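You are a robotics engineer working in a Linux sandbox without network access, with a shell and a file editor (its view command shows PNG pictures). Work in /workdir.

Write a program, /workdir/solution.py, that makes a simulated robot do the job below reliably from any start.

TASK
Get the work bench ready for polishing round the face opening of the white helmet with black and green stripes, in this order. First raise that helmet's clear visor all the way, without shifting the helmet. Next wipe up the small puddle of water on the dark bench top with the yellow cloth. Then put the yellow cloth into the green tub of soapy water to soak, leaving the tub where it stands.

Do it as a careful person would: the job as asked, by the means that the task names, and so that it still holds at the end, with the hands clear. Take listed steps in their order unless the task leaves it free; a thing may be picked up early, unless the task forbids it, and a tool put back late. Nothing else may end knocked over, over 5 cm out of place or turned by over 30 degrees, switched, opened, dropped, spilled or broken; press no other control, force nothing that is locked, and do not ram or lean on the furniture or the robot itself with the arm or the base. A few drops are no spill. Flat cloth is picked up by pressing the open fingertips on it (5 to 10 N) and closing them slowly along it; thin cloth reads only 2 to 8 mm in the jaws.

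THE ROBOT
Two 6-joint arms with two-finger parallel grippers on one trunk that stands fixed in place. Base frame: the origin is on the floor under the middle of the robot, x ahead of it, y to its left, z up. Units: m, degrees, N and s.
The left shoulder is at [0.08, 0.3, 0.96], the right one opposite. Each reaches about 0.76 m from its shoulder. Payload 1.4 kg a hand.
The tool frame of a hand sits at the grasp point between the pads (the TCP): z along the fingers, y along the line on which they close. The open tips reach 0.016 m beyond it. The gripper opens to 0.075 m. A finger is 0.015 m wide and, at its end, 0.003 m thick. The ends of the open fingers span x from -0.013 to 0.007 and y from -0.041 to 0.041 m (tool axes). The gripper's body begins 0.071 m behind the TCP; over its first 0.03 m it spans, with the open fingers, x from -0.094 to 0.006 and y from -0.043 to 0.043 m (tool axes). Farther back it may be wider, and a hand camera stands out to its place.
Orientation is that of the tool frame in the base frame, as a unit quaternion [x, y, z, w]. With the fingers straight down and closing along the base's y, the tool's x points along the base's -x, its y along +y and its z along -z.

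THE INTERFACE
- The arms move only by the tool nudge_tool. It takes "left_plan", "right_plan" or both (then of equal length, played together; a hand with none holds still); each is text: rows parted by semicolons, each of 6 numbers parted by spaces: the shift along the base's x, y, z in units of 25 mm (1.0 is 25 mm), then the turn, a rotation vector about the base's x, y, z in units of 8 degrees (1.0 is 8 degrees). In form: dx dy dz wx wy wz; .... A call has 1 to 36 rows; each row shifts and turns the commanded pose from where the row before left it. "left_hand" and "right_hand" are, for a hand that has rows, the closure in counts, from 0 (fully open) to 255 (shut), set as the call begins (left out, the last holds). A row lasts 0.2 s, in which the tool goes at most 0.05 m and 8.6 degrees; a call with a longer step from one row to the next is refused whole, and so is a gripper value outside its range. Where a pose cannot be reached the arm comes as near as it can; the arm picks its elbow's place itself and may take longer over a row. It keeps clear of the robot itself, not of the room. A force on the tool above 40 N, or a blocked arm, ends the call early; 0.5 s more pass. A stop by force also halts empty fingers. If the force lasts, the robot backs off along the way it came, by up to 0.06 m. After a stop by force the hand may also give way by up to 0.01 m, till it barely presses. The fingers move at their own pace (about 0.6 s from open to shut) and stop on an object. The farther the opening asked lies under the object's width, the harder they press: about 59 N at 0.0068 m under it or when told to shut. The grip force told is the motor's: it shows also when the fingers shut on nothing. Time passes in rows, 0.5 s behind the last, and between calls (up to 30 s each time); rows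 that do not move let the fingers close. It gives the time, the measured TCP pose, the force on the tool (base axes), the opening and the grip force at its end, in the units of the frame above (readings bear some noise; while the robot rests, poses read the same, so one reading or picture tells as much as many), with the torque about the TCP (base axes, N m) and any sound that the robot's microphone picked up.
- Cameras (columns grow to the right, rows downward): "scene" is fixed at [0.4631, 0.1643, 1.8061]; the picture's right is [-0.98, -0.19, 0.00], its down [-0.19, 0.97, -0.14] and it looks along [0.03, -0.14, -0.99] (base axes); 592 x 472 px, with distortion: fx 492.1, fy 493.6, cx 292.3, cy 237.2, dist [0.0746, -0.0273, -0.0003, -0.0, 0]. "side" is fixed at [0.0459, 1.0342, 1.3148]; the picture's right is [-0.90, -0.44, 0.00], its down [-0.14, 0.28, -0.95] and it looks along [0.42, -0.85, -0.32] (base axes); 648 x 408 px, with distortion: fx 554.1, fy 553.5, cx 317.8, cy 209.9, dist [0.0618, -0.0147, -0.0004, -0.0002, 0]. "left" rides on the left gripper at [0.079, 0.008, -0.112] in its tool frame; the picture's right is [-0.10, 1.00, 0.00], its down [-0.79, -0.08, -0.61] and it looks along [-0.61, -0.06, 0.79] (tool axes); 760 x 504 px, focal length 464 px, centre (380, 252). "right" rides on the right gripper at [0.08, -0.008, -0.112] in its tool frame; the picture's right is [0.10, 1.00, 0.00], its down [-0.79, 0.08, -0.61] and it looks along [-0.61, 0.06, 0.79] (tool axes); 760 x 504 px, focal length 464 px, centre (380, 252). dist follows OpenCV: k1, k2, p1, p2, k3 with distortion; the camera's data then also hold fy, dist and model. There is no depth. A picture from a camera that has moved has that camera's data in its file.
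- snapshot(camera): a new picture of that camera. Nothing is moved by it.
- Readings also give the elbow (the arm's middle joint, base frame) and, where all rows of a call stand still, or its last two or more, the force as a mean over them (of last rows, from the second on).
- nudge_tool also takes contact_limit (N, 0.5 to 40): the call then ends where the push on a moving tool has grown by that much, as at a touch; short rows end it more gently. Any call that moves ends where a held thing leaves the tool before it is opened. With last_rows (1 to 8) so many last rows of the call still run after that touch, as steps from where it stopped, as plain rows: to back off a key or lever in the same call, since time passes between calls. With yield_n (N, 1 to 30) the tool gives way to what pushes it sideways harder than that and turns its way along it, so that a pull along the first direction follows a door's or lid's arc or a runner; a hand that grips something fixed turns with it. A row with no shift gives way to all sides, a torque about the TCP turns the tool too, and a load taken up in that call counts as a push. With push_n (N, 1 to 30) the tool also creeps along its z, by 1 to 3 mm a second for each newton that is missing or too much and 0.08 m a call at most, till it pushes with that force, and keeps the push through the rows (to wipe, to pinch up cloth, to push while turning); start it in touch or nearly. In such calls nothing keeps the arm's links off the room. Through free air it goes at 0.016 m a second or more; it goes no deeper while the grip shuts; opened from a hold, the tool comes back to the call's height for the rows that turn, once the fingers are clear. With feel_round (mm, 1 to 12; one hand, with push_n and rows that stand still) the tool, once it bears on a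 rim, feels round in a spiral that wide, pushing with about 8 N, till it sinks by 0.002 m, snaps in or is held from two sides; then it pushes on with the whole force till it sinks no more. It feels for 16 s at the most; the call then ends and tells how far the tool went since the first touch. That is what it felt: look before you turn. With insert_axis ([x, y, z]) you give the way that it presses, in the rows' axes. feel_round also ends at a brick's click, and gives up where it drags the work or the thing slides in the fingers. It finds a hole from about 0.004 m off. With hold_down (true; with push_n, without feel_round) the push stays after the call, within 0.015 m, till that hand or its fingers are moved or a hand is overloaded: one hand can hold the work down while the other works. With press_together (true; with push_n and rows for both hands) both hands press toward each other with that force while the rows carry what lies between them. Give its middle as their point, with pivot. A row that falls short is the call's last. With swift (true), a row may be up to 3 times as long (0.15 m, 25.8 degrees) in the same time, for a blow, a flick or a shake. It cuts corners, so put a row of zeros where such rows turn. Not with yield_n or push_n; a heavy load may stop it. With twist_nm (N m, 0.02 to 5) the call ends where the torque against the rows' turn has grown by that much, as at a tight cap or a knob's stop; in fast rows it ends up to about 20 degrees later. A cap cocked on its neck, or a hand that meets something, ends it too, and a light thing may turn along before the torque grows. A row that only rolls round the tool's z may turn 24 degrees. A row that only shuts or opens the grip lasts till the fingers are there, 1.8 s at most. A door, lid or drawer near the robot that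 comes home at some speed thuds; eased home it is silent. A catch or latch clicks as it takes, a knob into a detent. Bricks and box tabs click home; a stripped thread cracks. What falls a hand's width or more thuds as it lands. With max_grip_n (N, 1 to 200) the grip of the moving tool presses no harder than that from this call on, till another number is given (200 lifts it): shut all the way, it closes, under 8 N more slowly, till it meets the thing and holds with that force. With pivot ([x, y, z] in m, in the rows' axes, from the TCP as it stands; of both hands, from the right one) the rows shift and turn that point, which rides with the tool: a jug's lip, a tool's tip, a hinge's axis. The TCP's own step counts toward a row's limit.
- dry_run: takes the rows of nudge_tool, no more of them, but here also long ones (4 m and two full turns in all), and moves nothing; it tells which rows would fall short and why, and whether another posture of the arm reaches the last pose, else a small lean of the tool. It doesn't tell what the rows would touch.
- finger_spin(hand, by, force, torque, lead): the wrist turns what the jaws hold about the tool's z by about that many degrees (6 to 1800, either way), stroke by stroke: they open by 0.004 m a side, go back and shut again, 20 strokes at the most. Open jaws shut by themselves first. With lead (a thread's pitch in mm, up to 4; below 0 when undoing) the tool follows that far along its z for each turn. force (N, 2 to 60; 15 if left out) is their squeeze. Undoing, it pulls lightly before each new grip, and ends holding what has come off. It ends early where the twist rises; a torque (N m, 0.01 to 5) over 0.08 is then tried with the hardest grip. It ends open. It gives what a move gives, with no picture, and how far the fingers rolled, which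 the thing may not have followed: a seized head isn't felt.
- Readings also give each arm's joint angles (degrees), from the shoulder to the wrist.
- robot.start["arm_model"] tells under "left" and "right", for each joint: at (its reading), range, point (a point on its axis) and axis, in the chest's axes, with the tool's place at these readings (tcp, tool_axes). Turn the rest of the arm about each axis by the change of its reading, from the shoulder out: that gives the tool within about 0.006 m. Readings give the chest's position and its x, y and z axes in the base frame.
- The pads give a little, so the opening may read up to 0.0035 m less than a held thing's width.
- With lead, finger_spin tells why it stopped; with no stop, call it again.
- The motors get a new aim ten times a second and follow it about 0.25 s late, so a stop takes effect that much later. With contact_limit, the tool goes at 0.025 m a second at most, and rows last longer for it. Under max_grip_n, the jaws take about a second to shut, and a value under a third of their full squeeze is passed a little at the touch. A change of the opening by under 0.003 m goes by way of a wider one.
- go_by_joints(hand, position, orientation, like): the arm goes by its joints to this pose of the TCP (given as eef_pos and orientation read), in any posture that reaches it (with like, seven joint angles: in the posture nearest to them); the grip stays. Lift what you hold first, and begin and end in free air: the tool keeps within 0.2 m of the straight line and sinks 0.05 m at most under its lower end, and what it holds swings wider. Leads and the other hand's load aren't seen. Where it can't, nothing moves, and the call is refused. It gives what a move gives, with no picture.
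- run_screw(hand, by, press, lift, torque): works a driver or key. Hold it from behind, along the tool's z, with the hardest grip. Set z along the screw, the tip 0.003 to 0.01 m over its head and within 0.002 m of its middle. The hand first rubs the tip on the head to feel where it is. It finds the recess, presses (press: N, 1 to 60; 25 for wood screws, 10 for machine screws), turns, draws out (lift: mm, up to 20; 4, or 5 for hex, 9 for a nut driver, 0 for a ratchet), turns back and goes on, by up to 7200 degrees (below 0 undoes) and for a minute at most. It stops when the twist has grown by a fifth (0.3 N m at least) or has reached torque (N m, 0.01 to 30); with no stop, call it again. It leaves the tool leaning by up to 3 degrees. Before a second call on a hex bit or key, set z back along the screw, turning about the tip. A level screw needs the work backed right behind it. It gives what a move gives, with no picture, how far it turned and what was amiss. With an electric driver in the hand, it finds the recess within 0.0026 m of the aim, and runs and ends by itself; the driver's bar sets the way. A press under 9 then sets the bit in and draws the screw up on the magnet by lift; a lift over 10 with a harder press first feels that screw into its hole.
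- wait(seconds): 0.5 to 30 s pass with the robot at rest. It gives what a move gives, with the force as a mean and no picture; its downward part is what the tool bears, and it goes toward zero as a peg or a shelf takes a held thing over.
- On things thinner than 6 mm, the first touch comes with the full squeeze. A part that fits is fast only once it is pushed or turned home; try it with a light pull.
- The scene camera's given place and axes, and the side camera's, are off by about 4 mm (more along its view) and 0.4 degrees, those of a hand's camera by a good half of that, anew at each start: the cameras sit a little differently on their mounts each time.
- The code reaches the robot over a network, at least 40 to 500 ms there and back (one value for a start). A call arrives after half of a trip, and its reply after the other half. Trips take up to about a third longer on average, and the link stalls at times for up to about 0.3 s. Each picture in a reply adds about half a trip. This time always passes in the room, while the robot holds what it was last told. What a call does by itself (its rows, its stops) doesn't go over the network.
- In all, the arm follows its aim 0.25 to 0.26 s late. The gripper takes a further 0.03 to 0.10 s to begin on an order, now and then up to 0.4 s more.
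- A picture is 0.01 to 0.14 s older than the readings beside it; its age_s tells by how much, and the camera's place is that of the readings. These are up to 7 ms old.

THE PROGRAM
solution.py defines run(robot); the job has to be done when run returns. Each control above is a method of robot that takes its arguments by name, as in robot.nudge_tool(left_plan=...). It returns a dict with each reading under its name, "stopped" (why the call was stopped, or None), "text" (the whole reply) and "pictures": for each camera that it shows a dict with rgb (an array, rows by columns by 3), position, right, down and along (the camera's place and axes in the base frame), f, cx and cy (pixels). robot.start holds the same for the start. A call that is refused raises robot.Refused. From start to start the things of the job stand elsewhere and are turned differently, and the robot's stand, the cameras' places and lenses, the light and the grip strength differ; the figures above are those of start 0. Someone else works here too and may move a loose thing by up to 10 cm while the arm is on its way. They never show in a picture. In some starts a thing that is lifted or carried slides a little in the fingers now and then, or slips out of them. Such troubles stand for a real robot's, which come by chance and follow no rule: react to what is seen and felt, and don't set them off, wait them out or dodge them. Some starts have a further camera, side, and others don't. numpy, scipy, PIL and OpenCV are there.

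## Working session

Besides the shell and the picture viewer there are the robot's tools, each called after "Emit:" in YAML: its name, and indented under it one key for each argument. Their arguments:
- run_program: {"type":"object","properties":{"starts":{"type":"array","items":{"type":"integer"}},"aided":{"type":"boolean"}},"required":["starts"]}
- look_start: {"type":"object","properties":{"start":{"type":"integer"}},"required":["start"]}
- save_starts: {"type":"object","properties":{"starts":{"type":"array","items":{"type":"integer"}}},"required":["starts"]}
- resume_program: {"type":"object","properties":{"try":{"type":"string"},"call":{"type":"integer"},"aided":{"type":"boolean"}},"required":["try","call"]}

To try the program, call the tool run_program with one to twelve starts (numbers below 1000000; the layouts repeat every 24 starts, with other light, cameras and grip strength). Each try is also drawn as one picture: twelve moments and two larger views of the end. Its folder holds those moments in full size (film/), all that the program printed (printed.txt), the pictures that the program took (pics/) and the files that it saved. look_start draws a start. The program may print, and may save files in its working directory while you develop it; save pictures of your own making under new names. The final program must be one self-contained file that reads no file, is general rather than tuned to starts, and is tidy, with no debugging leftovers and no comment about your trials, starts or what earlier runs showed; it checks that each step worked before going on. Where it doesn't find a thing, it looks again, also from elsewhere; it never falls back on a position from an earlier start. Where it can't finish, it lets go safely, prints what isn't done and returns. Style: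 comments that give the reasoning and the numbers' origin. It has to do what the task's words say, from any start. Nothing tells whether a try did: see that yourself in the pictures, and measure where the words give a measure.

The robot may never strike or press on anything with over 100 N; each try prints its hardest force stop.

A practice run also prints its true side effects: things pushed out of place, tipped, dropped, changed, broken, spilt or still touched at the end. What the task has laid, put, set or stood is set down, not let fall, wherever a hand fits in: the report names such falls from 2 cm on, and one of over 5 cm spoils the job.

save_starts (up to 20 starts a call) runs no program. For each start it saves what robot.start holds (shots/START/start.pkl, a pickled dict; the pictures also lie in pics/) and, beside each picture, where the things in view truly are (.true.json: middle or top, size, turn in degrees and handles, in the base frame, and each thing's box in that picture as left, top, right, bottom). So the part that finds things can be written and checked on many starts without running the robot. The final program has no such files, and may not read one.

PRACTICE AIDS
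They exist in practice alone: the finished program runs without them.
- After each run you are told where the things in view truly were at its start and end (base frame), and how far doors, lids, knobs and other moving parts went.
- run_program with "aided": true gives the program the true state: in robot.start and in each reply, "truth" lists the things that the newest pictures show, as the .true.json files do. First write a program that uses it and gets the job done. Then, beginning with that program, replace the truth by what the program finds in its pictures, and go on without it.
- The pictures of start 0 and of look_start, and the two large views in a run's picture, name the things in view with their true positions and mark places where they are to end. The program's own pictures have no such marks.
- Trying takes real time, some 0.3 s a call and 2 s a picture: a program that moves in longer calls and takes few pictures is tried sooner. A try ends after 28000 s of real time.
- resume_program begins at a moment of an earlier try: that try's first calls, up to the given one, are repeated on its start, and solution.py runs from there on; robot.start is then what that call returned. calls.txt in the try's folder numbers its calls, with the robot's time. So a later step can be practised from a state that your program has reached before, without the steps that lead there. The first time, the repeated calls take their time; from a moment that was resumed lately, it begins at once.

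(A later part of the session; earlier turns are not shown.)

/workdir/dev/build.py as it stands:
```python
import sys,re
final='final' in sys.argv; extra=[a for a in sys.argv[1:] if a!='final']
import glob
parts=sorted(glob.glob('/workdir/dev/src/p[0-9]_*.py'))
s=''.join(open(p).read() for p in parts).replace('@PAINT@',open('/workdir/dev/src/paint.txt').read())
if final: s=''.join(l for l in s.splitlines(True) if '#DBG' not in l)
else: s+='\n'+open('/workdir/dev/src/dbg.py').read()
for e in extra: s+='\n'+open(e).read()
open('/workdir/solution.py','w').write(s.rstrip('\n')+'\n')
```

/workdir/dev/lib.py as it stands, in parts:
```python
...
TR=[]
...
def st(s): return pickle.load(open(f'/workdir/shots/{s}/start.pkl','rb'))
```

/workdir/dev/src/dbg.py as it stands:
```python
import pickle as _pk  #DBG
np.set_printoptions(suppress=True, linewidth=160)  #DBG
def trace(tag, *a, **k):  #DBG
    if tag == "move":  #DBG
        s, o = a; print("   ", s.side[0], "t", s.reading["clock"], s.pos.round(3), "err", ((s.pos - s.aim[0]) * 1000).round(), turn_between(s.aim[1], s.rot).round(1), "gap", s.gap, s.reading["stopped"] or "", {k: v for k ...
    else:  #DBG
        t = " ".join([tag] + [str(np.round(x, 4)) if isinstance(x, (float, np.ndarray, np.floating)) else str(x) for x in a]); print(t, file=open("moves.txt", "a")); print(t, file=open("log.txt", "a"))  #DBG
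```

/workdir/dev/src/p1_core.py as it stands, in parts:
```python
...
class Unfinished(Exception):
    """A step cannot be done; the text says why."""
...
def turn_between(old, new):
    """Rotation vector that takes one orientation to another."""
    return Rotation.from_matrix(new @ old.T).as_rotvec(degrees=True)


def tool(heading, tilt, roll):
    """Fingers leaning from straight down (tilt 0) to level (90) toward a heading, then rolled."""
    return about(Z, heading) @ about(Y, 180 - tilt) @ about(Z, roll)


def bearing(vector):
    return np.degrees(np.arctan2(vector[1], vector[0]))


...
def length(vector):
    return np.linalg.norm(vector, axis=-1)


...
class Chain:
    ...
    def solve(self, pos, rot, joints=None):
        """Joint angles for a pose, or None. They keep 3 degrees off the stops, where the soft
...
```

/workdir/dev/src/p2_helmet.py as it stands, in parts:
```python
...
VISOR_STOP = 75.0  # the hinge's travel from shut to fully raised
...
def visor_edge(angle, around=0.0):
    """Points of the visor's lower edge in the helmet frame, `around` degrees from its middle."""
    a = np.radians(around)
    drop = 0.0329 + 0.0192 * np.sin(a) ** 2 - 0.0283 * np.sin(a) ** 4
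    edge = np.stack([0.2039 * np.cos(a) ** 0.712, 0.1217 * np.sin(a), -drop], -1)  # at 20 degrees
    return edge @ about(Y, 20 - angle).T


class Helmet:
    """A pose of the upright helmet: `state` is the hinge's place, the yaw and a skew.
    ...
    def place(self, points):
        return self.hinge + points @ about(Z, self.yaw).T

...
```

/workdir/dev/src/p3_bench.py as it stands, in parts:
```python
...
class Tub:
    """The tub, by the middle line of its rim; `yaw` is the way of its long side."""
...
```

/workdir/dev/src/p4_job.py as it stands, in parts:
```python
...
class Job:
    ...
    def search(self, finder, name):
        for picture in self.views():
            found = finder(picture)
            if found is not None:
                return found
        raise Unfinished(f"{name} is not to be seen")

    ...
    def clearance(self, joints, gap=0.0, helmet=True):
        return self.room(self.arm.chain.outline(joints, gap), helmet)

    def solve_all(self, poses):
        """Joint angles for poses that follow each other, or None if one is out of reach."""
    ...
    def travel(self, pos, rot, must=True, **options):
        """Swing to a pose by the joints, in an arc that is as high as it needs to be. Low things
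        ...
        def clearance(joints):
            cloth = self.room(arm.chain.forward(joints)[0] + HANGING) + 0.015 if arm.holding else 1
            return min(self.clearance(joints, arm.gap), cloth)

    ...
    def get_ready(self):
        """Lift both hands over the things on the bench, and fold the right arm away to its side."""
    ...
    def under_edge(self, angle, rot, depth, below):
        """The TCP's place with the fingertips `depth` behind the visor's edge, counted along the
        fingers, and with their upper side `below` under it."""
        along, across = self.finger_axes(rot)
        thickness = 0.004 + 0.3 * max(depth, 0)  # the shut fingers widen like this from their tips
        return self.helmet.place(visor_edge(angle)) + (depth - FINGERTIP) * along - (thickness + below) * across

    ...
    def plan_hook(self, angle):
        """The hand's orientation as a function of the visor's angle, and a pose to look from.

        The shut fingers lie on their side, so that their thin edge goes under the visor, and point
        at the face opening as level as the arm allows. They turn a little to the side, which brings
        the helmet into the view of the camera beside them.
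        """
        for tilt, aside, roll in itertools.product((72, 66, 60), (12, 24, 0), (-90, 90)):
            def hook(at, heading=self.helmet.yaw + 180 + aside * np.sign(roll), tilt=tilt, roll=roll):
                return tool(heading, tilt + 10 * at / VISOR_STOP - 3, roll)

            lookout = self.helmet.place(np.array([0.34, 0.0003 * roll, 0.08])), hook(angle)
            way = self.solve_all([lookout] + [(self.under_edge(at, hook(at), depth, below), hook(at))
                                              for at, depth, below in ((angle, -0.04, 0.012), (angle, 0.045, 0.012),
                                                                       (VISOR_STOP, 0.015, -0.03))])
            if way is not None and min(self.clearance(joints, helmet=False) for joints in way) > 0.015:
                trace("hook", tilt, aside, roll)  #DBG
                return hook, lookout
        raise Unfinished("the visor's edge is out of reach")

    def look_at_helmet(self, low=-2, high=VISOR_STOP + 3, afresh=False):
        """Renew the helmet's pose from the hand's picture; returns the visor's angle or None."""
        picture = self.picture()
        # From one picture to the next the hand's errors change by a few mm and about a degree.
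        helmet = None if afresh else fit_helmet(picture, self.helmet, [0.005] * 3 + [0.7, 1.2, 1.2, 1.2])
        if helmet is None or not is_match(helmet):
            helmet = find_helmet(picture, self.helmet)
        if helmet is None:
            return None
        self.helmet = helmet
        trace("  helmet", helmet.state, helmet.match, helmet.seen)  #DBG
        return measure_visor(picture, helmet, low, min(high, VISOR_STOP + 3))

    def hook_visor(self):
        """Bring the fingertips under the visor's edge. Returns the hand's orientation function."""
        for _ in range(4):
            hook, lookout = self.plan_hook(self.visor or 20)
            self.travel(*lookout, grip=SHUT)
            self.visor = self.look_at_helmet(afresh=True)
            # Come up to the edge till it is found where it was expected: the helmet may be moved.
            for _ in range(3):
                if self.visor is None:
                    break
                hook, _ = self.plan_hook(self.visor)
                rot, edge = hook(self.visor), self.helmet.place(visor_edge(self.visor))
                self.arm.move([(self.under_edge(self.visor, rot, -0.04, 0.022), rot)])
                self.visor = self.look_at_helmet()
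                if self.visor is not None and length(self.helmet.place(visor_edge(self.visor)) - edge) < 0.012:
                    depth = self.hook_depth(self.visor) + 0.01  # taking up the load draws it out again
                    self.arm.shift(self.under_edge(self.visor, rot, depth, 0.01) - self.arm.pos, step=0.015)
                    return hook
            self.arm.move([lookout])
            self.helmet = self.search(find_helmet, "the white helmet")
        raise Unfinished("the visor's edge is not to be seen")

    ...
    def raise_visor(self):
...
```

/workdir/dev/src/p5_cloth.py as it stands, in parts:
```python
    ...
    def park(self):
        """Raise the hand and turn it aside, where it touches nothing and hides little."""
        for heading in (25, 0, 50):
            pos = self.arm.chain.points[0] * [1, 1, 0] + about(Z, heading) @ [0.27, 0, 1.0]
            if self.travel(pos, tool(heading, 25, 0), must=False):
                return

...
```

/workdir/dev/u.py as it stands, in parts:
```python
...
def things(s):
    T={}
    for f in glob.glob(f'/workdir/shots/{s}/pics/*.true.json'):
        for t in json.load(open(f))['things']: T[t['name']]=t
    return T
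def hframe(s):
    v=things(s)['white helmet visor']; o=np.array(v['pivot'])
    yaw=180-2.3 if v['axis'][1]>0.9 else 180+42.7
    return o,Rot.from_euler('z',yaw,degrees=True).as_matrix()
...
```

Emit:
run_program:
  starts: [19,21,9,11,17,20]
  aided: true

```text
start 19: the program ran to its end; ended at 216 s after 111 calls; force stops 0; side effects: none; picture: runs/024_start19/film.png
truly, at the start (base frame, m): white helmet visor middle [0.794, 0.115, 0.887], turned to 19.8 degrees (shut 0.0, open 75.0); yellow polishing cloth middle [0.513, 0.243, 0.753]; green tub middle [0.315, -0.135, 0.814], turned -128.0 degrees; grey helmet visor middle [0.638, 0.493, 0.86], turned to -0.0 degrees (shut 0.0, open 75.0); grey buffing cloth middle [0.717, -0.204, 0.759]; paper cup middle [0.747, 0.299, 0.781], turned -68.0 degrees; chin strap ring middle [0.701, 0.445, 0.755], turned -90.0 degrees; orange applicator sponge middle [0.662, 0.058, 0.762]; grey helmet middle [0.638, 0.579, 0.879], turned 0.0 degrees; tissue scrap middle [0.774, 0.342, 0.754]; yellow glue pack middle [0.831, -0.192, 0.881], turned -88.0 degrees; black and yellow helmet middle [0.478, -0.459, 0.483], turned 180.0 degrees; black and yellow helmet visor middle [0.478, -0.365, 0.453], turned to -0.0 degrees (shut 0.0, open 75.0)
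truly, at the end (base frame, m): white helmet visor middle [0.849, 0.112, 0.971], turned to 75.0 degrees (shut 0.0, open 75.0); yellow polishing cloth middle [0.325, -0.14, 0.772]; green tub middle [0.315, -0.135, 0.814], turned -128.0 degrees; grey helmet visor middle [0.638, 0.493, 0.86], turned to -0.0 degrees (shut 0.0, open 75.0); grey helmet middle [0.638, 0.579, 0.879], turned 0.0 degrees
truly, parts that move: white helmet visor turns from 0 (shut) to 75 (open) degrees: 19.8 at the start, 19.8 to 75 on the way, 75 at the end; grey helmet visor turns from 0 (shut) to 75 (open) degrees: -0 at the start, -0 to -0 on the way, -0 at the end; black and yellow helmet visor turns from 0 (shut) to 75 (open) degrees: -0 at the start, -0 to -0 on the way, -0 at the end; white helmet right vent slider slides from 0 (shut) to 9 (open) mm: -0 at the start, -0 to -0 on the way, -0 at the end; white helmet left vent slider slides from 0 (shut) to 9 (open) mm: -0 at the start, -0 to -0 on the way, -0 at the end; spray button slides from 0 (shut) to 5 (open) mm: -0 at the start, -0 to -0 on the way, -0 at the end
INJECTED helmet [-0.08  -0.041  0.   ] 2 cloth [0.02  0.073 0.   ]
INJECTED tub [-0.078 -0.013  0.   ] 18
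All done.

start 21: the program ran to its end; ended at 17 s after 10 calls; force stops 0; side effects: helmet white visor was not taken as far as it goes; picture: runs/024_start21/film.png
truly, at the start (base frame, m): white helmet visor middle [0.794, 0.065, 0.887], turned to 19.8 degrees (shut 0.0, open 75.0); yellow polishing cloth middle [0.513, 0.193, 0.753]; green tub middle [0.423, -0.129, 0.814], turned 106.0 degrees; grey helmet visor middle [0.638, 0.443, 0.86], turned to -0.0 degrees (shut 0.0, open 75.0); grey helmet middle [0.638, 0.529, 0.879], turned 0.0 degrees; chin strap ring middle [0.701, 0.395, 0.755], turned -90.0 degrees; grey buffing cloth middle [0.717, -0.254, 0.759]; paper cup middle [0.747, 0.249, 0.781], turned -68.0 degrees; orange applicator sponge middle [0.662, 0.008, 0.762]; yellow glue pack middle [0.831, -0.242, 0.881], turned -88.0 degrees
truly, at the end (base frame, m): white helmet visor middle [0.794, 0.065, 0.887], turned to 19.8 degrees (shut 0.0, open 75.0); yellow polishing cloth middle [0.513, 0.193, 0.753]; green tub middle [0.423, -0.129, 0.814], turned 106.0 degrees; grey helmet visor middle [0.638, 0.443, 0.86], turned to -0.0 degrees (shut 0.0, open 75.0); grey helmet middle [0.638, 0.529, 0.879], turned 0.0 degrees
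truly, parts that move: white helmet visor turns from 0 (shut) to 75 (open) degrees: 19.8 at the start, 19.8 to 19.8 on the way, 19.8 at the end; grey helmet visor turns from 0 (shut) to 75 (open) degrees: -0 at the start, -0 to -0 on the way, -0 at the end
INJECTED helmet [-0.052 -0.069  0.   ] 6 cloth [-0.037  0.071  0.   ]
Stopped: the visor's edge is out of reach.
Not done: raising the visor, wiping up the puddle, putting the cloth to soak

start 9: the program ran to its end; ended at 202 s after 110 calls; force stops 0; side effects: none; picture: runs/024_start9/film.png
truly, at the start (base frame, m): white helmet visor middle [0.794, 0.165, 0.887], turned to 19.8 degrees (shut 0.0, open 75.0); yellow polishing cloth middle [0.513, 0.293, 0.753]; green tub middle [0.457, -0.13, 0.814], turned -179.0 degrees; grey helmet visor middle [0.638, 0.543, 0.86], turned to -0.0 degrees (shut 0.0, open 75.0); orange applicator sponge middle [0.662, 0.108, 0.762]; paper cup middle [0.747, 0.349, 0.781], turned -68.0 degrees; grey buffing cloth middle [0.717, -0.154, 0.759]; chin strap ring middle [0.701, 0.495, 0.755], turned -90.0 degrees; black and yellow helmet middle [0.478, -0.409, 0.483], turned 180.0 degrees; grey helmet middle [0.638, 0.629, 0.879], turned 0.0 degrees; matt black helmet middle [0.67, -0.627, 0.764], turned 0.0 degrees; black and yellow helmet visor middle [0.478, -0.315, 0.453], turned to -0.0 degrees (shut 0.0, open 75.0)
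truly, at the end (base frame, m): white helmet visor middle [0.85, 0.162, 0.971], turned to 75.0 degrees (shut 0.0, open 75.0); yellow polishing cloth middle [0.461, -0.131, 0.773]; green tub middle [0.457, -0.13, 0.814], turned -179.0 degrees; grey helmet visor middle [0.638, 0.543, 0.86], turned to -0.0 degrees (shut 0.0, open 75.0); grey helmet middle [0.638, 0.629, 0.879], turned 0.0 degrees; grey helmet right vent slider middle [0.584, 0.731, 0.957], slid to -0.0 (shut 0.0, open 0.009)
truly, parts that move: white helmet visor turns from 0 (shut) to 75 (open) degrees: 19.8 at the start, 19.8 to 75 on the way, 75 at the end; grey helmet visor turns from 0 (shut) to 75 (open) degrees: -0 at the start, -0 to -0 on the way, -0 at the end; black and yellow helmet visor turns from 0 (shut) to 75 (open) degrees: -0 at the start, -0 to -0 on the way, -0 at the end; white helmet left vent slider slides from 0 (shut) to 9 (open) mm: -0 at the start, -0 to -0 on the way, -0 at the end; spray button slides from 0 (shut) to 5 (open) mm: -0 at the start, -0 to -0 on the way, -0 at the end; grey helmet right vent slider slides from 0 (shut) to 9 (open) mm: -0 at the start, -0 to -0 on the way, -0 at the end; grey helmet left vent slider slides from 0 (shut) to 9 (open) mm: -0 at the start, -0 to -0 on the way, -0 at the end; red helmet visor turns from 0 (shut) to 75 (open) degrees: 39.6 at the start, 39.6 to 39.6 on the way, 39.6 at the end
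INJECTED helmet [-0.05  -0.058  0.   ] 3 cloth [0.058 0.073 0.   ]
INJECTED tub [0.079 0.053 0.   ] 7
All done.

start 11: the program ran to its end; ended at 186 s after 102 calls; force stops 0; side effects: none; picture: runs/024_start11/film.png
truly, at the start (base frame, m): white helmet visor middle [0.794, 0.165, 0.887], turned to 19.8 degrees (shut 0.0, open 75.0); yellow polishing cloth middle [0.513, 0.293, 0.753]; green tub middle [0.423, -0.157, 0.814], turned 127.0 degrees; grey helmet visor middle [0.638, 0.543, 0.86], turned to -0.0 degrees (shut 0.0, open 75.0); orange applicator sponge middle [0.662, 0.108, 0.762]; paper cup middle [0.747, 0.349, 0.781], turned -68.0 degrees; grey buffing cloth middle [0.717, -0.154, 0.759]; chin strap ring middle [0.701, 0.495, 0.755], turned -90.0 degrees; black and yellow helmet middle [0.478, -0.409, 0.483], turned 180.0 degrees; grey helmet middle [0.638, 0.629, 0.879], turned 0.0 degrees; matt black helmet middle [0.67, -0.627, 0.764], turned 0.0 degrees; black and yellow helmet visor middle [0.478, -0.315, 0.453], turned to -0.0 degrees (shut 0.0, open 75.0)
truly, at the end (base frame, m): white helmet visor middle [0.848, 0.162, 0.97], turned to 74.5 degrees (shut 0.0, open 75.0); yellow polishing cloth middle [0.423, -0.166, 0.777]; green tub middle [0.423, -0.157, 0.814], turned 127.0 degrees; grey helmet visor middle [0.638, 0.543, 0.86], turned to -0.0 degrees (shut 0.0, open 75.0); grey helmet middle [0.638, 0.629, 0.879], turned 0.0 degrees
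truly, parts that move: white helmet visor turns from 0 (shut) to 75 (open) degrees: 19.8 at the start, 19.8 to 74.5 on the way, 74.5 at the end; grey helmet visor turns from 0 (shut) to 75 (open) degrees: -0 at the start, -0 to -0 on the way, -0 at the end; black and yellow helmet visor turns from 0 (shut) to 75 (open) degrees: -0 at the start, -0 to -0 on the way, -0 at the end; white helmet right vent slider slides from 0 (shut) to 9 (open) mm: -0 at the start, -0 to -0 on the way, 0 at the end; white helmet left vent slider slides from 0 (shut) to 9 (open) mm: -0 at the start, -0 to -0 on the way, 0 at the end; spray button slides from 0 (shut) to 5 (open) mm: -0 at the start, -0 to -0 on the way, -0 at the end
INJECTED helmet [0.023 0.081 0.   ] 17 cloth [-0.006  0.08   0.   ]
INJECTED tub [-0.043  0.067  0.   ] 14
All done.

start 17: the program ran to its end; ended at 194 s after 119 calls; force stops 0; side effects: none; picture: runs/024_start17/film.png
truly, at the start (base frame, m): white helmet visor middle [0.794, 0.165, 0.887], turned to 19.8 degrees (shut 0.0, open 75.0); yellow polishing cloth middle [0.513, 0.293, 0.753]; green tub middle [0.41, -0.127, 0.814], turned 55.0 degrees; grey helmet visor middle [0.638, 0.543, 0.86], turned to -0.0 degrees (shut 0.0, open 75.0); orange applicator sponge middle [0.662, 0.108, 0.762]; paper cup middle [0.747, 0.349, 0.781], turned -68.0 degrees; grey buffing cloth middle [0.717, -0.154, 0.759]; chin strap ring middle [0.701, 0.495, 0.755], turned -90.0 degrees; black and yellow helmet middle [0.478, -0.409, 0.483], turned 180.0 degrees; grey helmet middle [0.638, 0.629, 0.879], turned 0.0 degrees; matt black helmet middle [0.67, -0.627, 0.764], turned 0.0 degrees; black and yellow helmet visor middle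 [0.478, -0.315, 0.453], turned to -0.0 degrees (shut 0.0, open 75.0)
truly, at the end (base frame, m): white helmet visor middle [0.849, 0.162, 0.971], turned to 75.0 degrees (shut 0.0, open 75.0); yellow polishing cloth middle [0.425, -0.147, 0.78]; green tub middle [0.41, -0.127, 0.814], turned 55.0 degrees; grey helmet visor middle [0.638, 0.543, 0.86], turned to -0.0 degrees (shut 0.0, open 75.0); grey helmet middle [0.638, 0.629, 0.879], turned 0.0 degrees; grey helmet right vent slider middle [0.584, 0.731, 0.957], slid to -0.0 (shut 0.0, open 0.009)
truly, parts that move: white helmet visor turns from 0 (shut) to 75 (open) degrees: 19.8 at the start, 19.8 to 75 on the way, 75 at the end; grey helmet visor turns from 0 (shut) to 75 (open) degrees: -0 at the start, -0 to -0 on the way, -0 at the end; black and yellow helmet visor turns from 0 (shut) to 75 (open) degrees: -0 at the start, -0 to -0 on the way, -0 at the end; white helmet left vent slider slides from 0 (shut) to 9 (open) mm: -0 at the start, -0 to -0 on the way, -0 at the end; white helmet right vent slider slides from 0 (shut) to 9 (open) mm: -0 at the start, -0 to -0 on the way, -0 at the end; spray button slides from 0 (shut) to 5 (open) mm: -0 at the start, -0 to -0 on the way, -0 at the end; grey helmet right vent slider slides from 0 (shut) to 9 (open) mm: -0 at the start, -0 to -0 on the way, -0 at the end
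INJECTED helmet [-0.002 -0.08   0.   ] -2 cloth [0.089 0.001 0.   ]
INJECTED tub [-0.076  0.06   0.   ] -5
All done.

start 20: the program ran to its end; ended at 16 s after 10 calls; force stops 0; side effects: helmet white visor was not taken as far as it goes; picture: runs/024_start20/film.png
truly, at the start (base frame, m): white helmet visor middle [0.794, 0.065, 0.887], turned to 19.8 degrees (shut 0.0, open 75.0); yellow polishing cloth middle [0.513, 0.193, 0.753]; green tub middle [0.338, -0.115, 0.814], turned 0.0 degrees; grey helmet visor middle [0.638, 0.443, 0.86], turned to -0.0 degrees (shut 0.0, open 75.0); grey helmet middle [0.638, 0.529, 0.879], turned 0.0 degrees; grey buffing cloth middle [0.717, -0.254, 0.759]; chin strap ring middle [0.701, 0.395, 0.755], turned -90.0 degrees; paper cup middle [0.747, 0.249, 0.781], turned -68.0 degrees; orange applicator sponge middle [0.662, 0.008, 0.762]; yellow glue pack middle [0.831, -0.242, 0.881], turned -88.0 degrees
truly, at the end (base frame, m): white helmet visor middle [0.794, 0.065, 0.887], turned to 19.8 degrees (shut 0.0, open 75.0); yellow polishing cloth middle [0.513, 0.193, 0.753]; green tub middle [0.338, -0.115, 0.814], turned 0.0 degrees; grey helmet visor middle [0.638, 0.443, 0.86], turned to -0.0 degrees (shut 0.0, open 75.0); grey helmet middle [0.638, 0.529, 0.879], turned 0.0 degrees
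truly, parts that move: white helmet visor turns from 0 (shut) to 75 (open) degrees: 19.8 at the start, 19.8 to 19.8 on the way, 19.8 at the end; grey helmet visor turns from 0 (shut) to 75 (open) degrees: -0 at the start, -0 to -0 on the way, -0 at the end
INJECTED helmet [ 0.062 -0.054  0.   ] 7 cloth [-0.034  0.084  0.   ]
Stopped: the visor's edge is out of reach.
Not done: raising the visor, wiping up the puddle, putting the cloth to soak
```

```bash
cd /workdir/dev; cat lib.py; cat mock.py | head -80; cat /workdir/runs/024_start20/log.txt /workdir/runs/024_start21/log.txt | grep -v "water?"
```

```text
from u import *
import glob as _g,time
exec(''.join(open(p).read() for p in sorted(_g.glob('/workdir/dev/src/p[0-9]_*.py'))).replace('@PAINT@',open('/workdir/dev/src/paint.txt').read()))
TR=[]
def trace(*a,**k): TR.append(a)
def st(s): return pickle.load(open(f'/workdir/shots/{s}/start.pkl','rb'))
import lib
from lib import *
class Mock:
    class Refused(Exception): pass
    def __init__(s,S):
        s.start=S; s.r=dict(S); s.r['stopped']=None; s.ch={k:Chain(S,k) for k in('left','right')}
        s.cmd={k:(np.array(S[k+'_eef_pos']),Rot.from_quat(S[k+'_orientation']).as_matrix()) for k in s.ch}; s.t=0; s.short=0
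    def nudge_tool(s,**k):
        side='left' if 'left_plan' in k else 'right'; c=s.ch[side]; p,R=s.cmd[side]; q=np.array(s.r[side+'_joint angles']); s.r=dict(s.r)
        for row in k[side+'_plan'].split(';'):
            v=np.array(row.split(),float); p2=p+v[:3]*.025; R2=Rot.from_rotvec(v[3:]*8,degrees=True).as_matrix()@R
            if 'push_n' in k: p2[2]=.768
            j=c.solve(p2,R2,q[c.used]); s.t+=.2
            if j is None: s.short+=1; break
            p,R=p2,R2; q[c.used]=j
        s.t+=.6; s.r['left_wrist_torque']=np.random.randn(3); s.cmd[side]=p,R; s.r[side+'_eef_pos']=p; s.r[side+'_orientation']=Rot.from_matrix(R).as_quat(); s.r[side+'_joint angles']=q
        if side+'_hand' in k: s.r[side+'_finger_gap']=max(.003,.075*(1-k[side+'_hand']/255))
        return s.r
def go(s,seed):
    rng=np.random.default_rng(seed); S=st(s); T=things(s); o,R=hframe(s); pd=o+R@[.469,.031,-.126]
    def off():
        a=rng.uniform(0,6.28); return (seed>0)*rng.uniform(.04,.1)*np.array([np.cos(a),np.sin(a),0])
    m=Mock(S); j=Job(m); j.picture=lambda *a:None
    j.helmet=Helmet(np.r_[o,bearing(R[:,0]),0,0,0]); t=T['green tub']
    while 1:
        j.tub=Tub(np.array(t['centre'])+off(),t['yaw']+90)
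        if j.tub.outside(pd[None])[0]>.06 and box_distance(j.tub.rim(),*BEAM).min()>.015 or seed==0: break
    while 1:
        cl=np.array(T['yellow polishing cloth']['centre'])+off()+grid(np.arange(-.075,.075,.003),np.arange(-.045,.045,.003),[0.])@R.T
        if box_distance(cl+.08*Z,*BEAM).min()>0.0 or seed==0: break
    j.cloth=cl; lib.find_cloth=lambda p,n=None:cl; lib.find_tub=lambda p,n=None:j.tub; lib.find_water=lambda *a,**k:None
    out=[]; 
    def step(name,f):
        TR.clear(); t0=time.time(); m.short=0
        f(); out.append('%s %.1fs %s%s'%(name,time.time()-t0,[int(a[1]*1000) for a in TR if a[0]=='roomiest' and len(a)>1],' SHORT%d'%m.short if m.short else ''))
    try:
        j.get_ready(); step('look',lambda:j.look_for_water(pd))
        hook,look=j.plan_hook(20); j.travel(*look); j.visor=75; r=hook(75); j.arm.move([(j.under_edge(75,r,-.05,.02),r)])
        step('pick',j.pick_cloth); j.water=pd,.026; step('wipe',j.wipe); step('soak',j.soak); step('end',lambda:(j.look_into_tub(j.arm.rot),j.park()))
    except Unfinished as e: out.append('!!! %s'%e)
    print(s,seed,*out,'t%.0f'%m.t,flush=True)
for seed in map(int,sys.argv[1].split(',')):
    for s in (list(map(int,sys.argv[2].split(','))) if len(sys.argv)>2 else starts()): go(s,seed*100+s if seed else 0)
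picture scene [0.3944 0.3028 0.9793] [('white', 19.8), ('yello', [0.513, 0.193, 0.753]), ('green', [0.338, -0.115, 0.814])]
find_helmet [(np.float64(0.943), np.int64(1315))]
picture scene [0.3944 0.3028 0.9793] [('white', 19.8), ('yello', [0.513, 0.193, 0.753]), ('green', [0.338, -0.115, 0.814])]
tub 0.8094 [ 0.3375 -0.1125  0.878 ] 93
picture scene [0.3944 0.3028 0.9793] [('white', 19.8), ('yello', [0.513, 0.193, 0.753]), ('green', [0.338, -0.115, 0.814])]
yellow 0.0038 2.6436 [ 0.8794 -0.2809  0.758 ]
yellow 0.0115 1.7609 [ 0.4464 -0.4568  0.758 ]
yellow 0.0136 0.1399 [0.5077 0.196  0.758 ]
picture scene [0.3944 0.3028 0.9793] [('white', 19.8), ('yello', [0.513, 0.193, 0.753]), ('green', [0.338, -0.115, 0.814])]
roomiest 0.04 0.001 [19.841  32.588  88.9634 58.445  90.0014 16.0059]
travel [0.3946 0.1665 0.865 ] 0
picture left [0.3943 0.1694 0.8669] [('white', 19.8), ('yello', [0.513, 0.193, 0.753]), ('green', [0.338, -0.115, 0.814])]
water [0.4272 0.0541 0.75  ] [0.4353 0.0688 0.75  ] 0.0238
survey [  0.8974   0.0619   0.868  177.8367   0.       0.       0.    ] [ 0.3375 -0.1125  0.878 ] [0.509  0.1956 0.758 ] [0.4313 0.0615 0.75  ] 0.0255
travel [0.3047 0.4143 1.    ] 0
picture scene [0.3973 0.2994 0.973 ] [('white', 19.8), ('yello', [0.513, 0.193, 0.753]), ('green', [0.423, -0.129, 0.814])]
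find_helmet [(np.float64(0.939), np.int64(1304))]
picture scene [0.3973 0.2994 0.973 ] [('white', 19.8), ('yello', [0.513, 0.193, 0.753]), ('green', [0.423, -0.129, 0.814])]
tub 0.8839 [ 0.4275 -0.14    0.878 ] 15
picture scene [0.3973 0.2994 0.973 ] [('white', 19.8), ('yello', [0.513, 0.193, 0.753]), ('green', [0.423, -0.129, 0.814])]
yellow 0.003 2.832 [ 0.9104 -0.3167  0.758 ]
yellow 0.011 1.667 [ 0.4387 -0.461   0.758 ]
yellow 0.0139 0.1045 [0.5152 0.1846 0.758 ]
picture scene [0.3973 0.2994 0.973 ] [('white', 19.8), ('yello', [0.513, 0.193, 0.753]), ('green', [0.423, -0.129, 0.814])]
roomiest 0.04 0.001 [20.551  34.9229 85.2321 59.8475 89.999  16.3904]
travel [0.403  0.1582 0.865 ] 0
picture left [0.4024 0.1597 0.8678] [('white', 19.8), ('yello', [0.513, 0.193, 0.753]), ('green', [0.423, -0.129, 0.814])]
water [0.4349 0.0456 0.75  ] [0.44   0.0347 0.75  ] 0.0256
survey [  0.9056   0.0497   0.8715 177.825    0.       0.       0.    ] [ 0.4275 -0.14    0.878 ] [0.5179 0.1837 0.758 ] [0.4375 0.0401 0.75  ] 0.0256
travel [0.3047 0.4141 1.    ] 0
```

```bash
cd /workdir/dev; cat > t20.py <<'EOF'
import lib
from lib import *
class M:
    def __init__(s,S): s.start=S
for s in map(int,sys.argv[1].split(',')):
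    S=st(s); T=things(s); o,R=hframe(s); j=Job(M(S)); t=T['green tub']; j.tub=Tub(np.array(t['centre']),t['yaw']+90)
    print(s,o.round(3),round(bearing(R[:,0])), 'shoulder',j.arm.chain.points[0].round(3), 'limits',j.arm.chain.limits.tolist())
    for dyaw in (-15,0,15):
      print(' dyaw',dyaw)
      for dx in (.1,.07,.035,0,-.035,-.07,-.1):
        row=''
        for dy in (.1,.07,.035,0,-.035,-.07,-.1):
            if np.hypot(dx,dy)>.101: row+='           '; continue
            j.helmet=Helmet(np.r_[o+[dx,dy,0],bearing(R[:,0])+dyaw,0,0,0]); TR.clear()
            try: j.plan_hook(20); row+=' %2d/%3d/%3d'%[a for a in TR if a[0]=='hook'][0][1:4]
            except Unfinished: row+='     --    '
        print('%6.3f'%dx,row)
EOF
python t20.py 20,0,1
```

```text
20 [0.902 0.06  0.876] 178 shoulder [0.06  0.3   0.919] limits [[-148.0, 173.0], [-88.0, 118.0], [2.0, 175.0], [-88.0, 88.0], [2.0, 178.0], [-118.0, 118.0]]
 dyaw -15
 0.100                                       --                                     
 0.070                 --         --         --         --         --               
 0.035             72/  0/ 90     --         --         --         --               
 0.000  72/ 12/-90 72/ 12/-90 72/ 12/-90 72/ 12/ 90 72/  0/-90 72/  0/-90     --    
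-0.035             72/ 12/-90 72/ 12/-90 72/ 12/-90 72/ 12/-90 72/ 12/-90           
-0.070             72/ 12/-90 72/ 12/-90 72/ 12/-90 72/ 12/-90 72/ 12/-90           
-0.100                                   72/ 12/-90                                 
 dyaw 0
 0.100                                       --                                     
 0.070                 --         --         --         --         --               
 0.035             72/  0/-90     --         --         --         --               
 0.000  72/ 12/-90 72/ 12/-90 72/ 12/-90 72/ 12/-90 72/ 12/-90     --         --    
-0.035             72/ 12/-90 72/ 12/-90 72/ 12/-90 72/ 12/-90 72/ 12/-90           
-0.070             72/ 12/-90 72/ 12/-90 72/ 12/-90 72/ 12/-90 72/ 24/-90           
-0.100                                   72/ 12/-90                                 
 dyaw 15
 0.100                                       --                                     
 0.070                 --         --         --         --         --               
 0.035                 --         --         --         --         --               
 0.000  72/ 12/-90 72/ 12/-90 72/ 12/-90 72/ 12/-90     --         --         --    
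-0.035             72/ 12/-90 72/ 12/-90 72/ 12/-90 72/ 12/-90 72/ 24/-90           
-0.070             72/ 12/-90 72/ 12/-90 72/ 12/-90 72/ 12/-90 66/ 24/-90           
-0.100                                   60/ 24/-90                                 
0 [0.902 0.16  0.876] 178 shoulder [0.06  0.3   0.919] limits [[-148.0, 173.0], [-88.0, 118.0], [2.0, 175.0], [-88.0, 88.0], [2.0, 178.0], [-118.0, 118.0]]
 dyaw -15
 0.100                                       --                                     
 0.070                 --         --         --         --         --               
 0.035             72/ 12/ 90 72/ 12/ 90 72/ 12/ 90 72/  0/ 90     --               
 0.000  72/ 12/ 90 72/ 12/ 90 72/ 12/-90 72/ 12/-90 72/ 12/-90 72/ 12/-90 72/ 12/-90
-0.035             72/ 12/-90 72/ 12/-90 72/ 12/-90 72/ 12/-90 72/ 12/-90           
-0.070             72/ 12/-90 72/ 12/-90 72/ 12/-90 72/ 12/-90 72/ 12/-90           
-0.100                                   72/ 12/-90                                 
 dyaw 0
 0.100                                       --                                     
 0.070                 --         --         --         --         --               
 0.035             72/ 12/-90 72/ 12/-90 72/ 12/-90 72/  0/-90     --               
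 0.000  72/ 12/-90 72/ 12/-90 72/ 12/-90 72/ 12/-90 72/ 12/-90 72/ 12/-90 72/ 12/-90
-0.035             72/ 12/-90 72/ 12/-90 72/ 12/-90 72/ 12/-90 72/ 12/-90           
-0.070             72/ 12/-90 72/ 12/-90 72/ 12/-90 72/ 12/-90 72/ 12/-90           
-0.100                                   72/ 12/-90                                 
 dyaw 15
 0.100                                       --                                     
 0.070                 --         --         --         --         --               
 0.035             72/ 12/-90 72/ 12/-90 72/ 12/-90     --         --               
 0.000  72/ 12/-90 72/ 12/-90 72/ 12/-90 72/ 12/-90 72/ 24/-90     --         --    
-0.035             72/ 12/-90 72/ 12/-90 72/ 12/-90     --         --               
-0.070             72/ 12/-90 72/ 12/-90 72/ 12/-90     --         --               
-0.100                                   72/ 12/-90                                 
1 [0.56  0.715 0.876] -137 shoulder [0.06  0.3   0.919] limits [[-148.0, 173.0], [-88.0, 118.0], [2.0, 175.0], [-88.0, 88.0], [2.0, 178.0], [-118.0, 118.0]]
 dyaw -15
 0.100                                   72/ 12/-90                                 
 0.070             72/ 12/-90 72/ 12/-90 72/ 12/-90 72/ 12/-90 72/ 12/-90           
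 0.035             72/ 12/-90 72/ 12/-90 72/ 12/-90 72/ 12/-90 72/ 12/-90           
 0.000  72/ 12/-90 72/ 12/-90 72/ 12/-90 72/ 12/-90 72/ 12/-90 72/ 12/-90 72/ 12/-90
-0.035             72/ 12/-90 72/ 12/-90 72/ 12/-90 72/ 12/-90 72/ 12/-90           
-0.070             72/ 12/-90 72/ 12/-90 72/ 12/-90 72/ 24/-90 66/ 24/-90           
-0.100                                   72/ 12/-90                                 
 dyaw 0
 0.100                                   72/ 12/-90                                 
 0.070             72/ 12/-90 72/ 12/-90 72/ 12/-90 72/ 12/-90 72/ 12/-90           
 0.035             72/ 12/-90 72/ 12/-90 72/ 12/-90 72/ 12/-90 72/ 12/ 90           
 0.000  72/ 12/-90 72/ 12/-90 72/ 12/-90 72/ 12/-90 72/ 12/ 90 72/ 12/ 90 72/ 12/ 90
-0.035             72/ 12/-90 72/ 12/-90 72/ 12/-90 72/ 12/ 90 72/ 12/ 90           
-0.070             72/ 12/-90 72/ 12/-90 72/ 12/-90 72/ 24/-90 66/ 24/-90           
-0.100                                   66/ 12/-90                                 
 dyaw 15
 0.100                                   72/ 12/ 90                                 
 0.070             72/ 12/-90 72/ 12/-90 72/ 12/ 90 72/ 12/ 90 72/ 12/ 90           
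 0.035             72/ 12/-90 72/ 12/-90 72/ 12/ 90 72/ 12/ 90 72/ 12/ 90           
 0.000  72/ 12/-90 72/ 12/-90 72/ 12/-90 72/ 12/ 90 72/ 12/ 90 72/ 12/ 90 72/ 12/ 90
-0.035             72/ 12/-90 72/ 12/ 90 72/ 12/ 90 72/ 12/ 90 72/ 12/ 90           
-0.070             72/ 12/ 90 72/ 12/ 90 72/ 12/ 90 72/ 12/ 90 72/ 12/ 90           
-0.100                                   72/ 12/ 90                                 
```

```bash
cd /workdir/dev; cat > t21.py <<'EOF'
import lib
from lib import *
class M:
    def __init__(s,S): s.start=S
s=20
S=st(s); T=things(s); o,R=hframe(s); j=Job(M(S)); t=T['green tub']; j.tub=Tub(np.array(t['centre']),t['yaw']+90)
for name,(at,depth,below) in dict(deep=(20,.045,.012),top=(75,.015,-.03),top2=(75,.01,-.02)).items():
  for aside,roll in ((12,-90),(24,-90),(0,-90),(0,90),(12,90)):
    row=[]
    for tilt in (66,72,79,86,93,100):
        for dx in np.arange(-.05,.15,.004):
            j.helmet=Helmet(np.r_[o+[dx,0,0],bearing(R[:,0]),0,0,0])
            rot=tool(j.helmet.yaw+180+aside*np.sign(roll),tilt,roll)
            q=j.arm.chain.solve(j.under_edge(at,rot,depth,below),rot)
            if q is None: break
            last=q
        row.append('%d:%4d'%(tilt,dx*1000))
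    print(name,aside,roll,*row,last.round())
EOF
python t21.py; grep -h "  helmet" /workdir/runs/022_start44/log.txt | head -30; grep -h hook /workdir/runs/022_start44/log.txt
```

```text
deep 12 -90 66:  66 72:  70 79:  66 86:  62 93:  50 100:  34 [ 16. 108.  20. -48.  92.  90.]
deep 24 -90 66:  54 72:  54 79:  54 86:  46 93:  38 100:  22 [ 14. 108.  19. -48.  77.  92.]
deep 0 -90 66:  70 72:  74 79:  74 86:  66 93:  54 100:  38 [ 19. 107.  23. -49. 106.  87.]
deep 0 90 66:  38 72:  42 79:  38 86:  34 93:  22 100:   2 [ 28. 106.  25. -52. 115. -95.]
deep 12 90 66:  10 72:  14 79:  14 86:   6 93:  -5 100: -25 [ 31. 106.  25. -54. 130. -99.]
top 12 -90 66: -17 72:   2 79:  22 86:  34 93:  42 100:  46 [ 14.  82.  20. -22.  90.  90.]
top 24 -90 66: -29 72:  -9 79:   6 86:  22 93:  30 100:  30 [ 11.  79.  26. -25.  75.  93.]
top 0 -90 66: -13 72:   6 79:  26 86:  38 93:  46 100:  50 [ 18.  81.  22. -23. 105.  87.]
top 0 90 66: -50 72: -29 79:  -9 86:   6 93:  14 100:  18 [ 27.  82.  21. -24. 114. -94.]
top 12 90 66: -50 72: -50 79: -41 86: -25 93: -13 100: -13 [ 30.  80.  24. -28. 129. -98.]
top2 12 -90 66:  -5 72:  10 79:  30 86:  42 93:  50 100:  50 [ 14.  83.  21. -24.  90.  90.]
top2 24 -90 66: -21 72:  -1 79:  14 86:  26 93:  34 100:  34 [ 11.  80.  26. -27.  75.  93.]
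top2 0 -90 66:  -1 72:  14 79:  34 86:  46 93:  54 100:  54 [ 18.  82.  22. -25. 105.  87.]
top2 0 90 66: -41 72: -17 79:  -1 86:  14 93:  22 100:  22 [ 27.  82.  22. -25. 114. -94.]
top2 12 90 66: -50 72: -50 79: -33 86: -17 93:  -9 100:  -9 [ 30.  82.  24. -29. 129. -98.]
  helmet [  0.9248   0.0987   0.8644 184.1335  -6.3359   6.3302  -0.3754] 0.9118 472
  helmet [  0.9216   0.0909   0.8628 184.3451  -6.62     5.1752  -1.7514] 0.935 282
  helmet [  0.9227   0.0832   0.8645 184.5682  -6.4794   4.8842  -2.5173] 0.9514 137
  helmet [  0.9222   0.0821   0.8642 184.6464  -6.2688   4.7747  -2.4851] 0.9524 132
  helmet [  0.9211   0.0813   0.864  184.7391  -6.0577   4.6822  -2.3524] 0.9526 132
  helmet [  0.9204   0.0812   0.8638 184.7934  -6.0725   4.683   -2.2014] 0.9516 140
  helmet [  0.9213   0.0819   0.8641 184.8946  -6.4385   4.7081  -1.7472] 0.9444 229
  helmet [  0.9233   0.0829   0.8647 184.875   -6.1212   4.8337  -1.6511] 0.9226 255
  helmet [  0.9227   0.0827   0.864  184.9836  -6.4164   4.9053  -1.3444] 0.9128 244
  helmet [  0.9238   0.0825   0.8644 185.0469  -6.5294   5.232   -1.2089] 0.9091 245
  helmet [  0.9247   0.082    0.8643 185.134   -6.4258   5.27    -1.0504] 0.8961 264
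  helmet [  0.9258   0.0806   0.8631 185.2465  -6.4834   5.1517  -0.9604] 0.9222 298
  helmet [  0.9267   0.0796   0.863  185.2379  -6.4861   5.1366  -1.1578] 0.9401 307
  helmet [  0.9271   0.079    0.8629 185.2307  -6.4851   5.1714  -1.3267] 0.941 310
  helmet [  0.9278   0.0785   0.8633 185.2198  -6.549    5.1837  -1.4109] 0.9393 311
  helmet [  0.9287   0.0781   0.8631 185.228   -6.7244   5.1094  -1.4122] 0.9357 319
  helmet [  0.926    0.0818   0.8624 185.0629  -6.7834   5.0836  -1.0436] 0.919 341
hook 72 12 -90
hook 72 12 -90
```

```bash
cd /workdir/dev; grep -h "^hook" /workdir/runs/0{16,20,21,22,23,24}_*/log.txt | sort | uniq -c
python - <<'EOF'
p='/workdir/dev/src/p4_job.py'
s=open(p).read()
old=s[s.index('        the helmet into the view of the camera beside them.'):s.index('    def look_at_helmet')]
new='''        the helmet into the view of the camera beside them. On the way up they level out, and the
        more they do, the further the arm reaches. For the wrist's give it has to reach 0.02 m over
        the visor's stop, and better twice that.
        """
        for spare, tilt, aside, rise, roll in itertools.product(
                (0.04, 0.02), (72, 66, 60), (12, 24, 0), (7, 16, 25), (-90, 90)):
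            def hook(at, heading=self.helmet.yaw + 180 + aside * np.sign(roll), tilts=(tilt, tilt + rise), roll=roll):
                return tool(heading, np.interp(at, [20, VISOR_STOP], tilts), roll)

            lookout = self.helmet.place(np.array([0.34, 0.0003 * roll, 0.08])), hook(angle)
            way = self.solve_all([lookout] + [(self.under_edge(at, hook(at), depth, below), hook(at))
                                              for at, depth, below in ((angle, -0.04, 0.012), (angle, 0.045, 0.012),
                                                                       (VISOR_STOP, 0.015, -spare))])
            if way is not None and min(self.clearance(joints, helmet=False) for joints in way) > 0.015:
                trace("hook", tilt, aside, roll, rise, spare)  #DBG
                return hook, lookout
        raise Unfinished("the visor's edge is out of reach")

'''
s=s.replace(old,new); open(p,'w').write(s)
EOF
sed -i "s|row+=' %2d/%3d/%3d'%\[a for a in TR if a\[0\]=='hook'\]\[0\]\[1:4\]|row+=' %2d/%2d/%3d/%2d/%.2f'%[a for a in TR if a[0]=='hook'][0][1:6]|; s|'           '; continue|' '*18; continue|; s|'     --    '|'        --        '|; s|(.1,.07,.035,0,-.035,-.07,-.1):\$|(.1,.07,.05,.025,0,-.035,-.07,-.1):|" t20.py; time python t20.py 20,2
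```

```text
     91 hook 72 12 -90
      1 hook 72 12 90
20 [0.902 0.06  0.876] 178 shoulder [0.06  0.3   0.919] limits [[-148.0, 173.0], [-88.0, 118.0], [2.0, 175.0], [-88.0, 88.0], [2.0, 178.0], [-118.0, 118.0]]
 dyaw -15
 0.100                                                                                 --                                                              
 0.070                           --                --                --                --                --                --                          
 0.050                    72/12/ 90/25/0.04 72/ 0/ 90/16/0.04 72/ 0/ 90/25/0.04        --                --                --                          
 0.025                    72/12/ 90/ 7/0.04 72/12/ 90/16/0.04 72/12/ 90/16/0.04 72/12/ 90/25/0.04 72/ 0/-90/25/0.04        --                          
 0.000  72/12/-90/ 7/0.04 72/12/-90/ 7/0.04 72/12/ 90/ 7/0.04 72/12/ 90/ 7/0.04 72/12/ 90/ 7/0.04 72/12/-90/16/0.04 72/12/-90/16/0.04 72/12/-90/25/0.04
-0.035                    72/12/-90/ 7/0.04 72/12/-90/ 7/0.04 72/12/-90/ 7/0.04 72/12/-90/ 7/0.04 72/12/-90/ 7/0.04 72/12/-90/ 7/0.04                  
-0.070                    72/12/-90/ 7/0.04 72/12/-90/ 7/0.04 72/12/-90/ 7/0.04 72/12/-90/ 7/0.04 72/12/-90/ 7/0.04 72/12/-90/ 7/0.04                  
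-0.100                                                                          72/12/-90/ 7/0.04                                                      
 dyaw 0
 0.100                                                                                 --                                                              
 0.070                           --                --                --                --                --                --                          
 0.050                    72/12/-90/25/0.04 72/12/-90/25/0.04 72/ 0/-90/25/0.04        --                --                --                          
 0.025                    72/12/-90/ 7/0.04 72/12/-90/16/0.04 72/12/-90/16/0.04 72/12/-90/16/0.04 72/12/-90/25/0.04        --                          
 0.000  72/12/-90/ 7/0.04 72/12/-90/ 7/0.04 72/12/-90/ 7/0.04 72/12/-90/ 7/0.04 72/12/-90/ 7/0.04 72/12/-90/ 7/0.04 72/12/-90/16/0.04 72/12/-90/25/0.04
-0.035                    72/12/-90/ 7/0.04 72/12/-90/ 7/0.04 72/12/-90/ 7/0.04 72/12/-90/ 7/0.04 72/12/-90/ 7/0.04 72/12/-90/ 7/0.04                  
-0.070                    72/12/-90/ 7/0.04 72/12/-90/ 7/0.04 72/12/-90/ 7/0.04 72/12/-90/ 7/0.04 72/12/-90/ 7/0.04 72/24/-90/ 7/0.04                  
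-0.100                                                                          72/12/-90/ 7/0.04                                                      
 dyaw 15
 0.100                                                                                 --                                                              
 0.070                           --                --                --                --                --                --                          
 0.050                    72/12/-90/25/0.04        --                --                --                --                --                          
 0.025                    72/12/-90/16/0.04 72/12/-90/16/0.04 72/12/-90/16/0.04 72/12/-90/25/0.04        --                --                          
 0.000  72/12/-90/ 7/0.04 72/12/-90/ 7/0.04 72/12/-90/ 7/0.04 72/12/-90/ 7/0.04 72/12/-90/16/0.04 72/12/-90/16/0.04 72/24/-90/25/0.04        --        
-0.035                    72/12/-90/ 7/0.04 72/12/-90/ 7/0.04 72/12/-90/ 7/0.04 72/12/-90/ 7/0.04 72/12/-90/ 7/0.04 72/24/-90/ 7/0.04                  
-0.070                    72/12/-90/ 7/0.04 72/12/-90/ 7/0.04 72/12/-90/ 7/0.04 72/12/-90/ 7/0.04 72/12/-90/ 7/0.04 66/12/-90/ 7/0.04                  
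-0.100                                                                          60/24/-90/ 7/0.04                                                      
2 [0.902 0.11  0.876] 178 shoulder [0.06  0.3   0.919] limits [[-148.0, 173.0], [-88.0, 118.0], [2.0, 175.0], [-88.0, 88.0], [2.0, 178.0], [-118.0, 118.0]]
 dyaw -15
 0.100                                                                                 --                                                              
 0.070                    72/ 0/ 90/25/0.04        --                --                --                --                --                          
 0.050                    72/12/ 90/16/0.04 72/12/ 90/16/0.04 72/12/ 90/25/0.04 72/ 0/ 90/16/0.04 72/ 0/ 90/25/0.04        --                          
 0.025                    72/12/ 90/ 7/0.04 72/12/ 90/ 7/0.04 72/12/ 90/ 7/0.04 72/12/ 90/16/0.04 72/12/ 90/16/0.04 72/ 0/-90/16/0.04                  
 0.000  72/12/ 90/ 7/0.04 72/12/ 90/ 7/0.04 72/12/-90/ 7/0.04 72/12/-90/ 7/0.04 72/12/ 90/ 7/0.04 72/12/ 90/ 7/0.04 72/12/-90/16/0.04 72/12/-90/16/0.04
-0.035                    72/12/-90/ 7/0.04 72/12/-90/ 7/0.04 72/12/-90/ 7/0.04 72/12/-90/ 7/0.04 72/12/-90/ 7/0.04 72/12/-90/ 7/0.04                  
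-0.070                    72/12/-90/ 7/0.04 72/12/-90/ 7/0.04 72/12/-90/ 7/0.04 72/12/-90/ 7/0.04 72/12/-90/ 7/0.04 72/12/-90/ 7/0.04                  
-0.100                                                                          72/12/-90/ 7/0.04                                                      
 dyaw 0
 0.100                                                                                 --                                                              
 0.070                    72/ 0/-90/25/0.04        --                --                --                --                --                          
 0.050                    72/12/-90/16/0.04 72/12/-90/25/0.04 72/12/-90/25/0.04 72/12/-90/25/0.04 72/ 0/-90/25/0.04        --                          
 0.025                    72/12/-90/ 7/0.04 72/12/-90/ 7/0.04 72/12/-90/ 7/0.04 72/12/-90/16/0.04 72/12/-90/16/0.04 72/12/-90/16/0.04                  
 0.000  72/12/-90/ 7/0.04 72/12/-90/ 7/0.04 72/12/-90/ 7/0.04 72/12/-90/ 7/0.04 72/12/-90/ 7/0.04 72/12/-90/ 7/0.04 72/12/-90/ 7/0.04 72/12/-90/16/0.04
-0.035                    72/12/-90/ 7/0.04 72/12/-90/ 7/0.04 72/12/-90/ 7/0.04 72/12/-90/ 7/0.04 72/12/-90/ 7/0.04 72/12/-90/ 7/0.04                  
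-0.070                    72/12/-90/ 7/0.04 72/12/-90/ 7/0.04 72/12/-90/ 7/0.04 72/12/-90/ 7/0.04 72/12/-90/ 7/0.04 72/12/-90/ 7/0.04                  
-0.100                                                                          72/12/-90/ 7/0.04                                                      
 dyaw 15
 0.100                                                                                 --                                                              
 0.070                           --                --                --                --                --                --                          
 0.050                    72/12/-90/16/0.04 72/12/-90/16/0.04 72/12/-90/25/0.04        --                --                --                          
 0.025                    72/12/-90/ 7/0.04 72/12/-90/ 7/0.04 72/12/-90/ 7/0.04 72/12/-90/16/0.04 72/12/-90/16/0.04        --                          
 0.000  72/12/-90/ 7/0.04 72/12/-90/ 7/0.04 72/12/-90/ 7/0.04 72/12/-90/ 7/0.04 72/12/-90/ 7/0.04 72/12/-90/ 7/0.04 72/12/-90/16/0.04 72/12/-90/25/0.04
-0.035                    72/12/-90/ 7/0.04 72/12/-90/ 7/0.04 72/12/-90/ 7/0.04 72/12/-90/ 7/0.04 72/24/-90/ 7/0.04 60/12/-90/16/0.04                  
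-0.070                    72/12/-90/ 7/0.04 72/12/-90/ 7/0.04 72/12/-90/ 7/0.04 72/24/-90/ 7/0.04 60/24/-90/ 7/0.04        --                          
-0.100                                                                          72/24/-90/ 7/0.04                                                      
real	3m59.987s
user	3m54.397s
sys	0m0.578s
```

```bash
cd /workdir/dev; python - <<'EOF'
p='/workdir/dev/src/p4_job.py'
s=open(p).read()
s=s.replace('''        for spare, tilt, aside, rise, roll in itertools.product(
                (0.04, 0.02), (72, 66, 60), (12, 24, 0), (7, 16, 25), (-90, 90)):
''','''        for spare, tilt, aside, roll, rise in itertools.product(
                (0.04, 0.02), (72, 66, 60), (12, 24, 0), (-90, 90), (7, 16, 25)):
''')
s=s.replace('''                hook, _ = self.plan_hook(self.visor)
                rot, edge = hook(self.visor), self.helmet.place(visor_edge(self.visor))
''','''                hook, lookout = self.plan_hook(self.visor)
                rot, edge = hook(self.visor), self.helmet.place(visor_edge(self.visor))
                if length(turn_between(self.arm.rot, rot)) > 45:  # roll over well away from the visor
                    self.travel(*lookout)
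''')
open(p,'w').write(s)
EOF
cat > x6.py <<'EOF'
# forced hook options (practice only)
import itertools as _it
class itertools:
    forced = None
    @staticmethod
    def product(*a):
        return [itertools.forced] if len(a) == 5 and a[0] == (0.04, 0.02) else _it.product(*a)
def run(robot):
    truth = {t["name"]: t for t in robot.start["truth"]}
    key = tuple(truth["green tub"]["centre"][:2])
    itertools.forced = {(0.338, -0.115): (0.02, 72, 12, -90, 25), (0.423, -0.129): (0.02, 72, 12, -90, 16),
        (0.475, -0.095): (0.02, 72, 12, 90, 16), (0.391, -0.137): (0.02, 72, 0, -90, 25),
        (0.305, 0.107): (0.02, 60, 24, -90, 7), (0.388, 0.083): (0.02, 72, 0, 90, 7)}[key]
    print(itertools.forced)
    job = Job(robot); job.get_ready(); job.helmet = job.search(find_helmet, "h"); job.tub = job.search(find_tub, "t")
    job.raise_visor(); job.park()
EOF
python build.py x6.py
```

```text
(no output)
```

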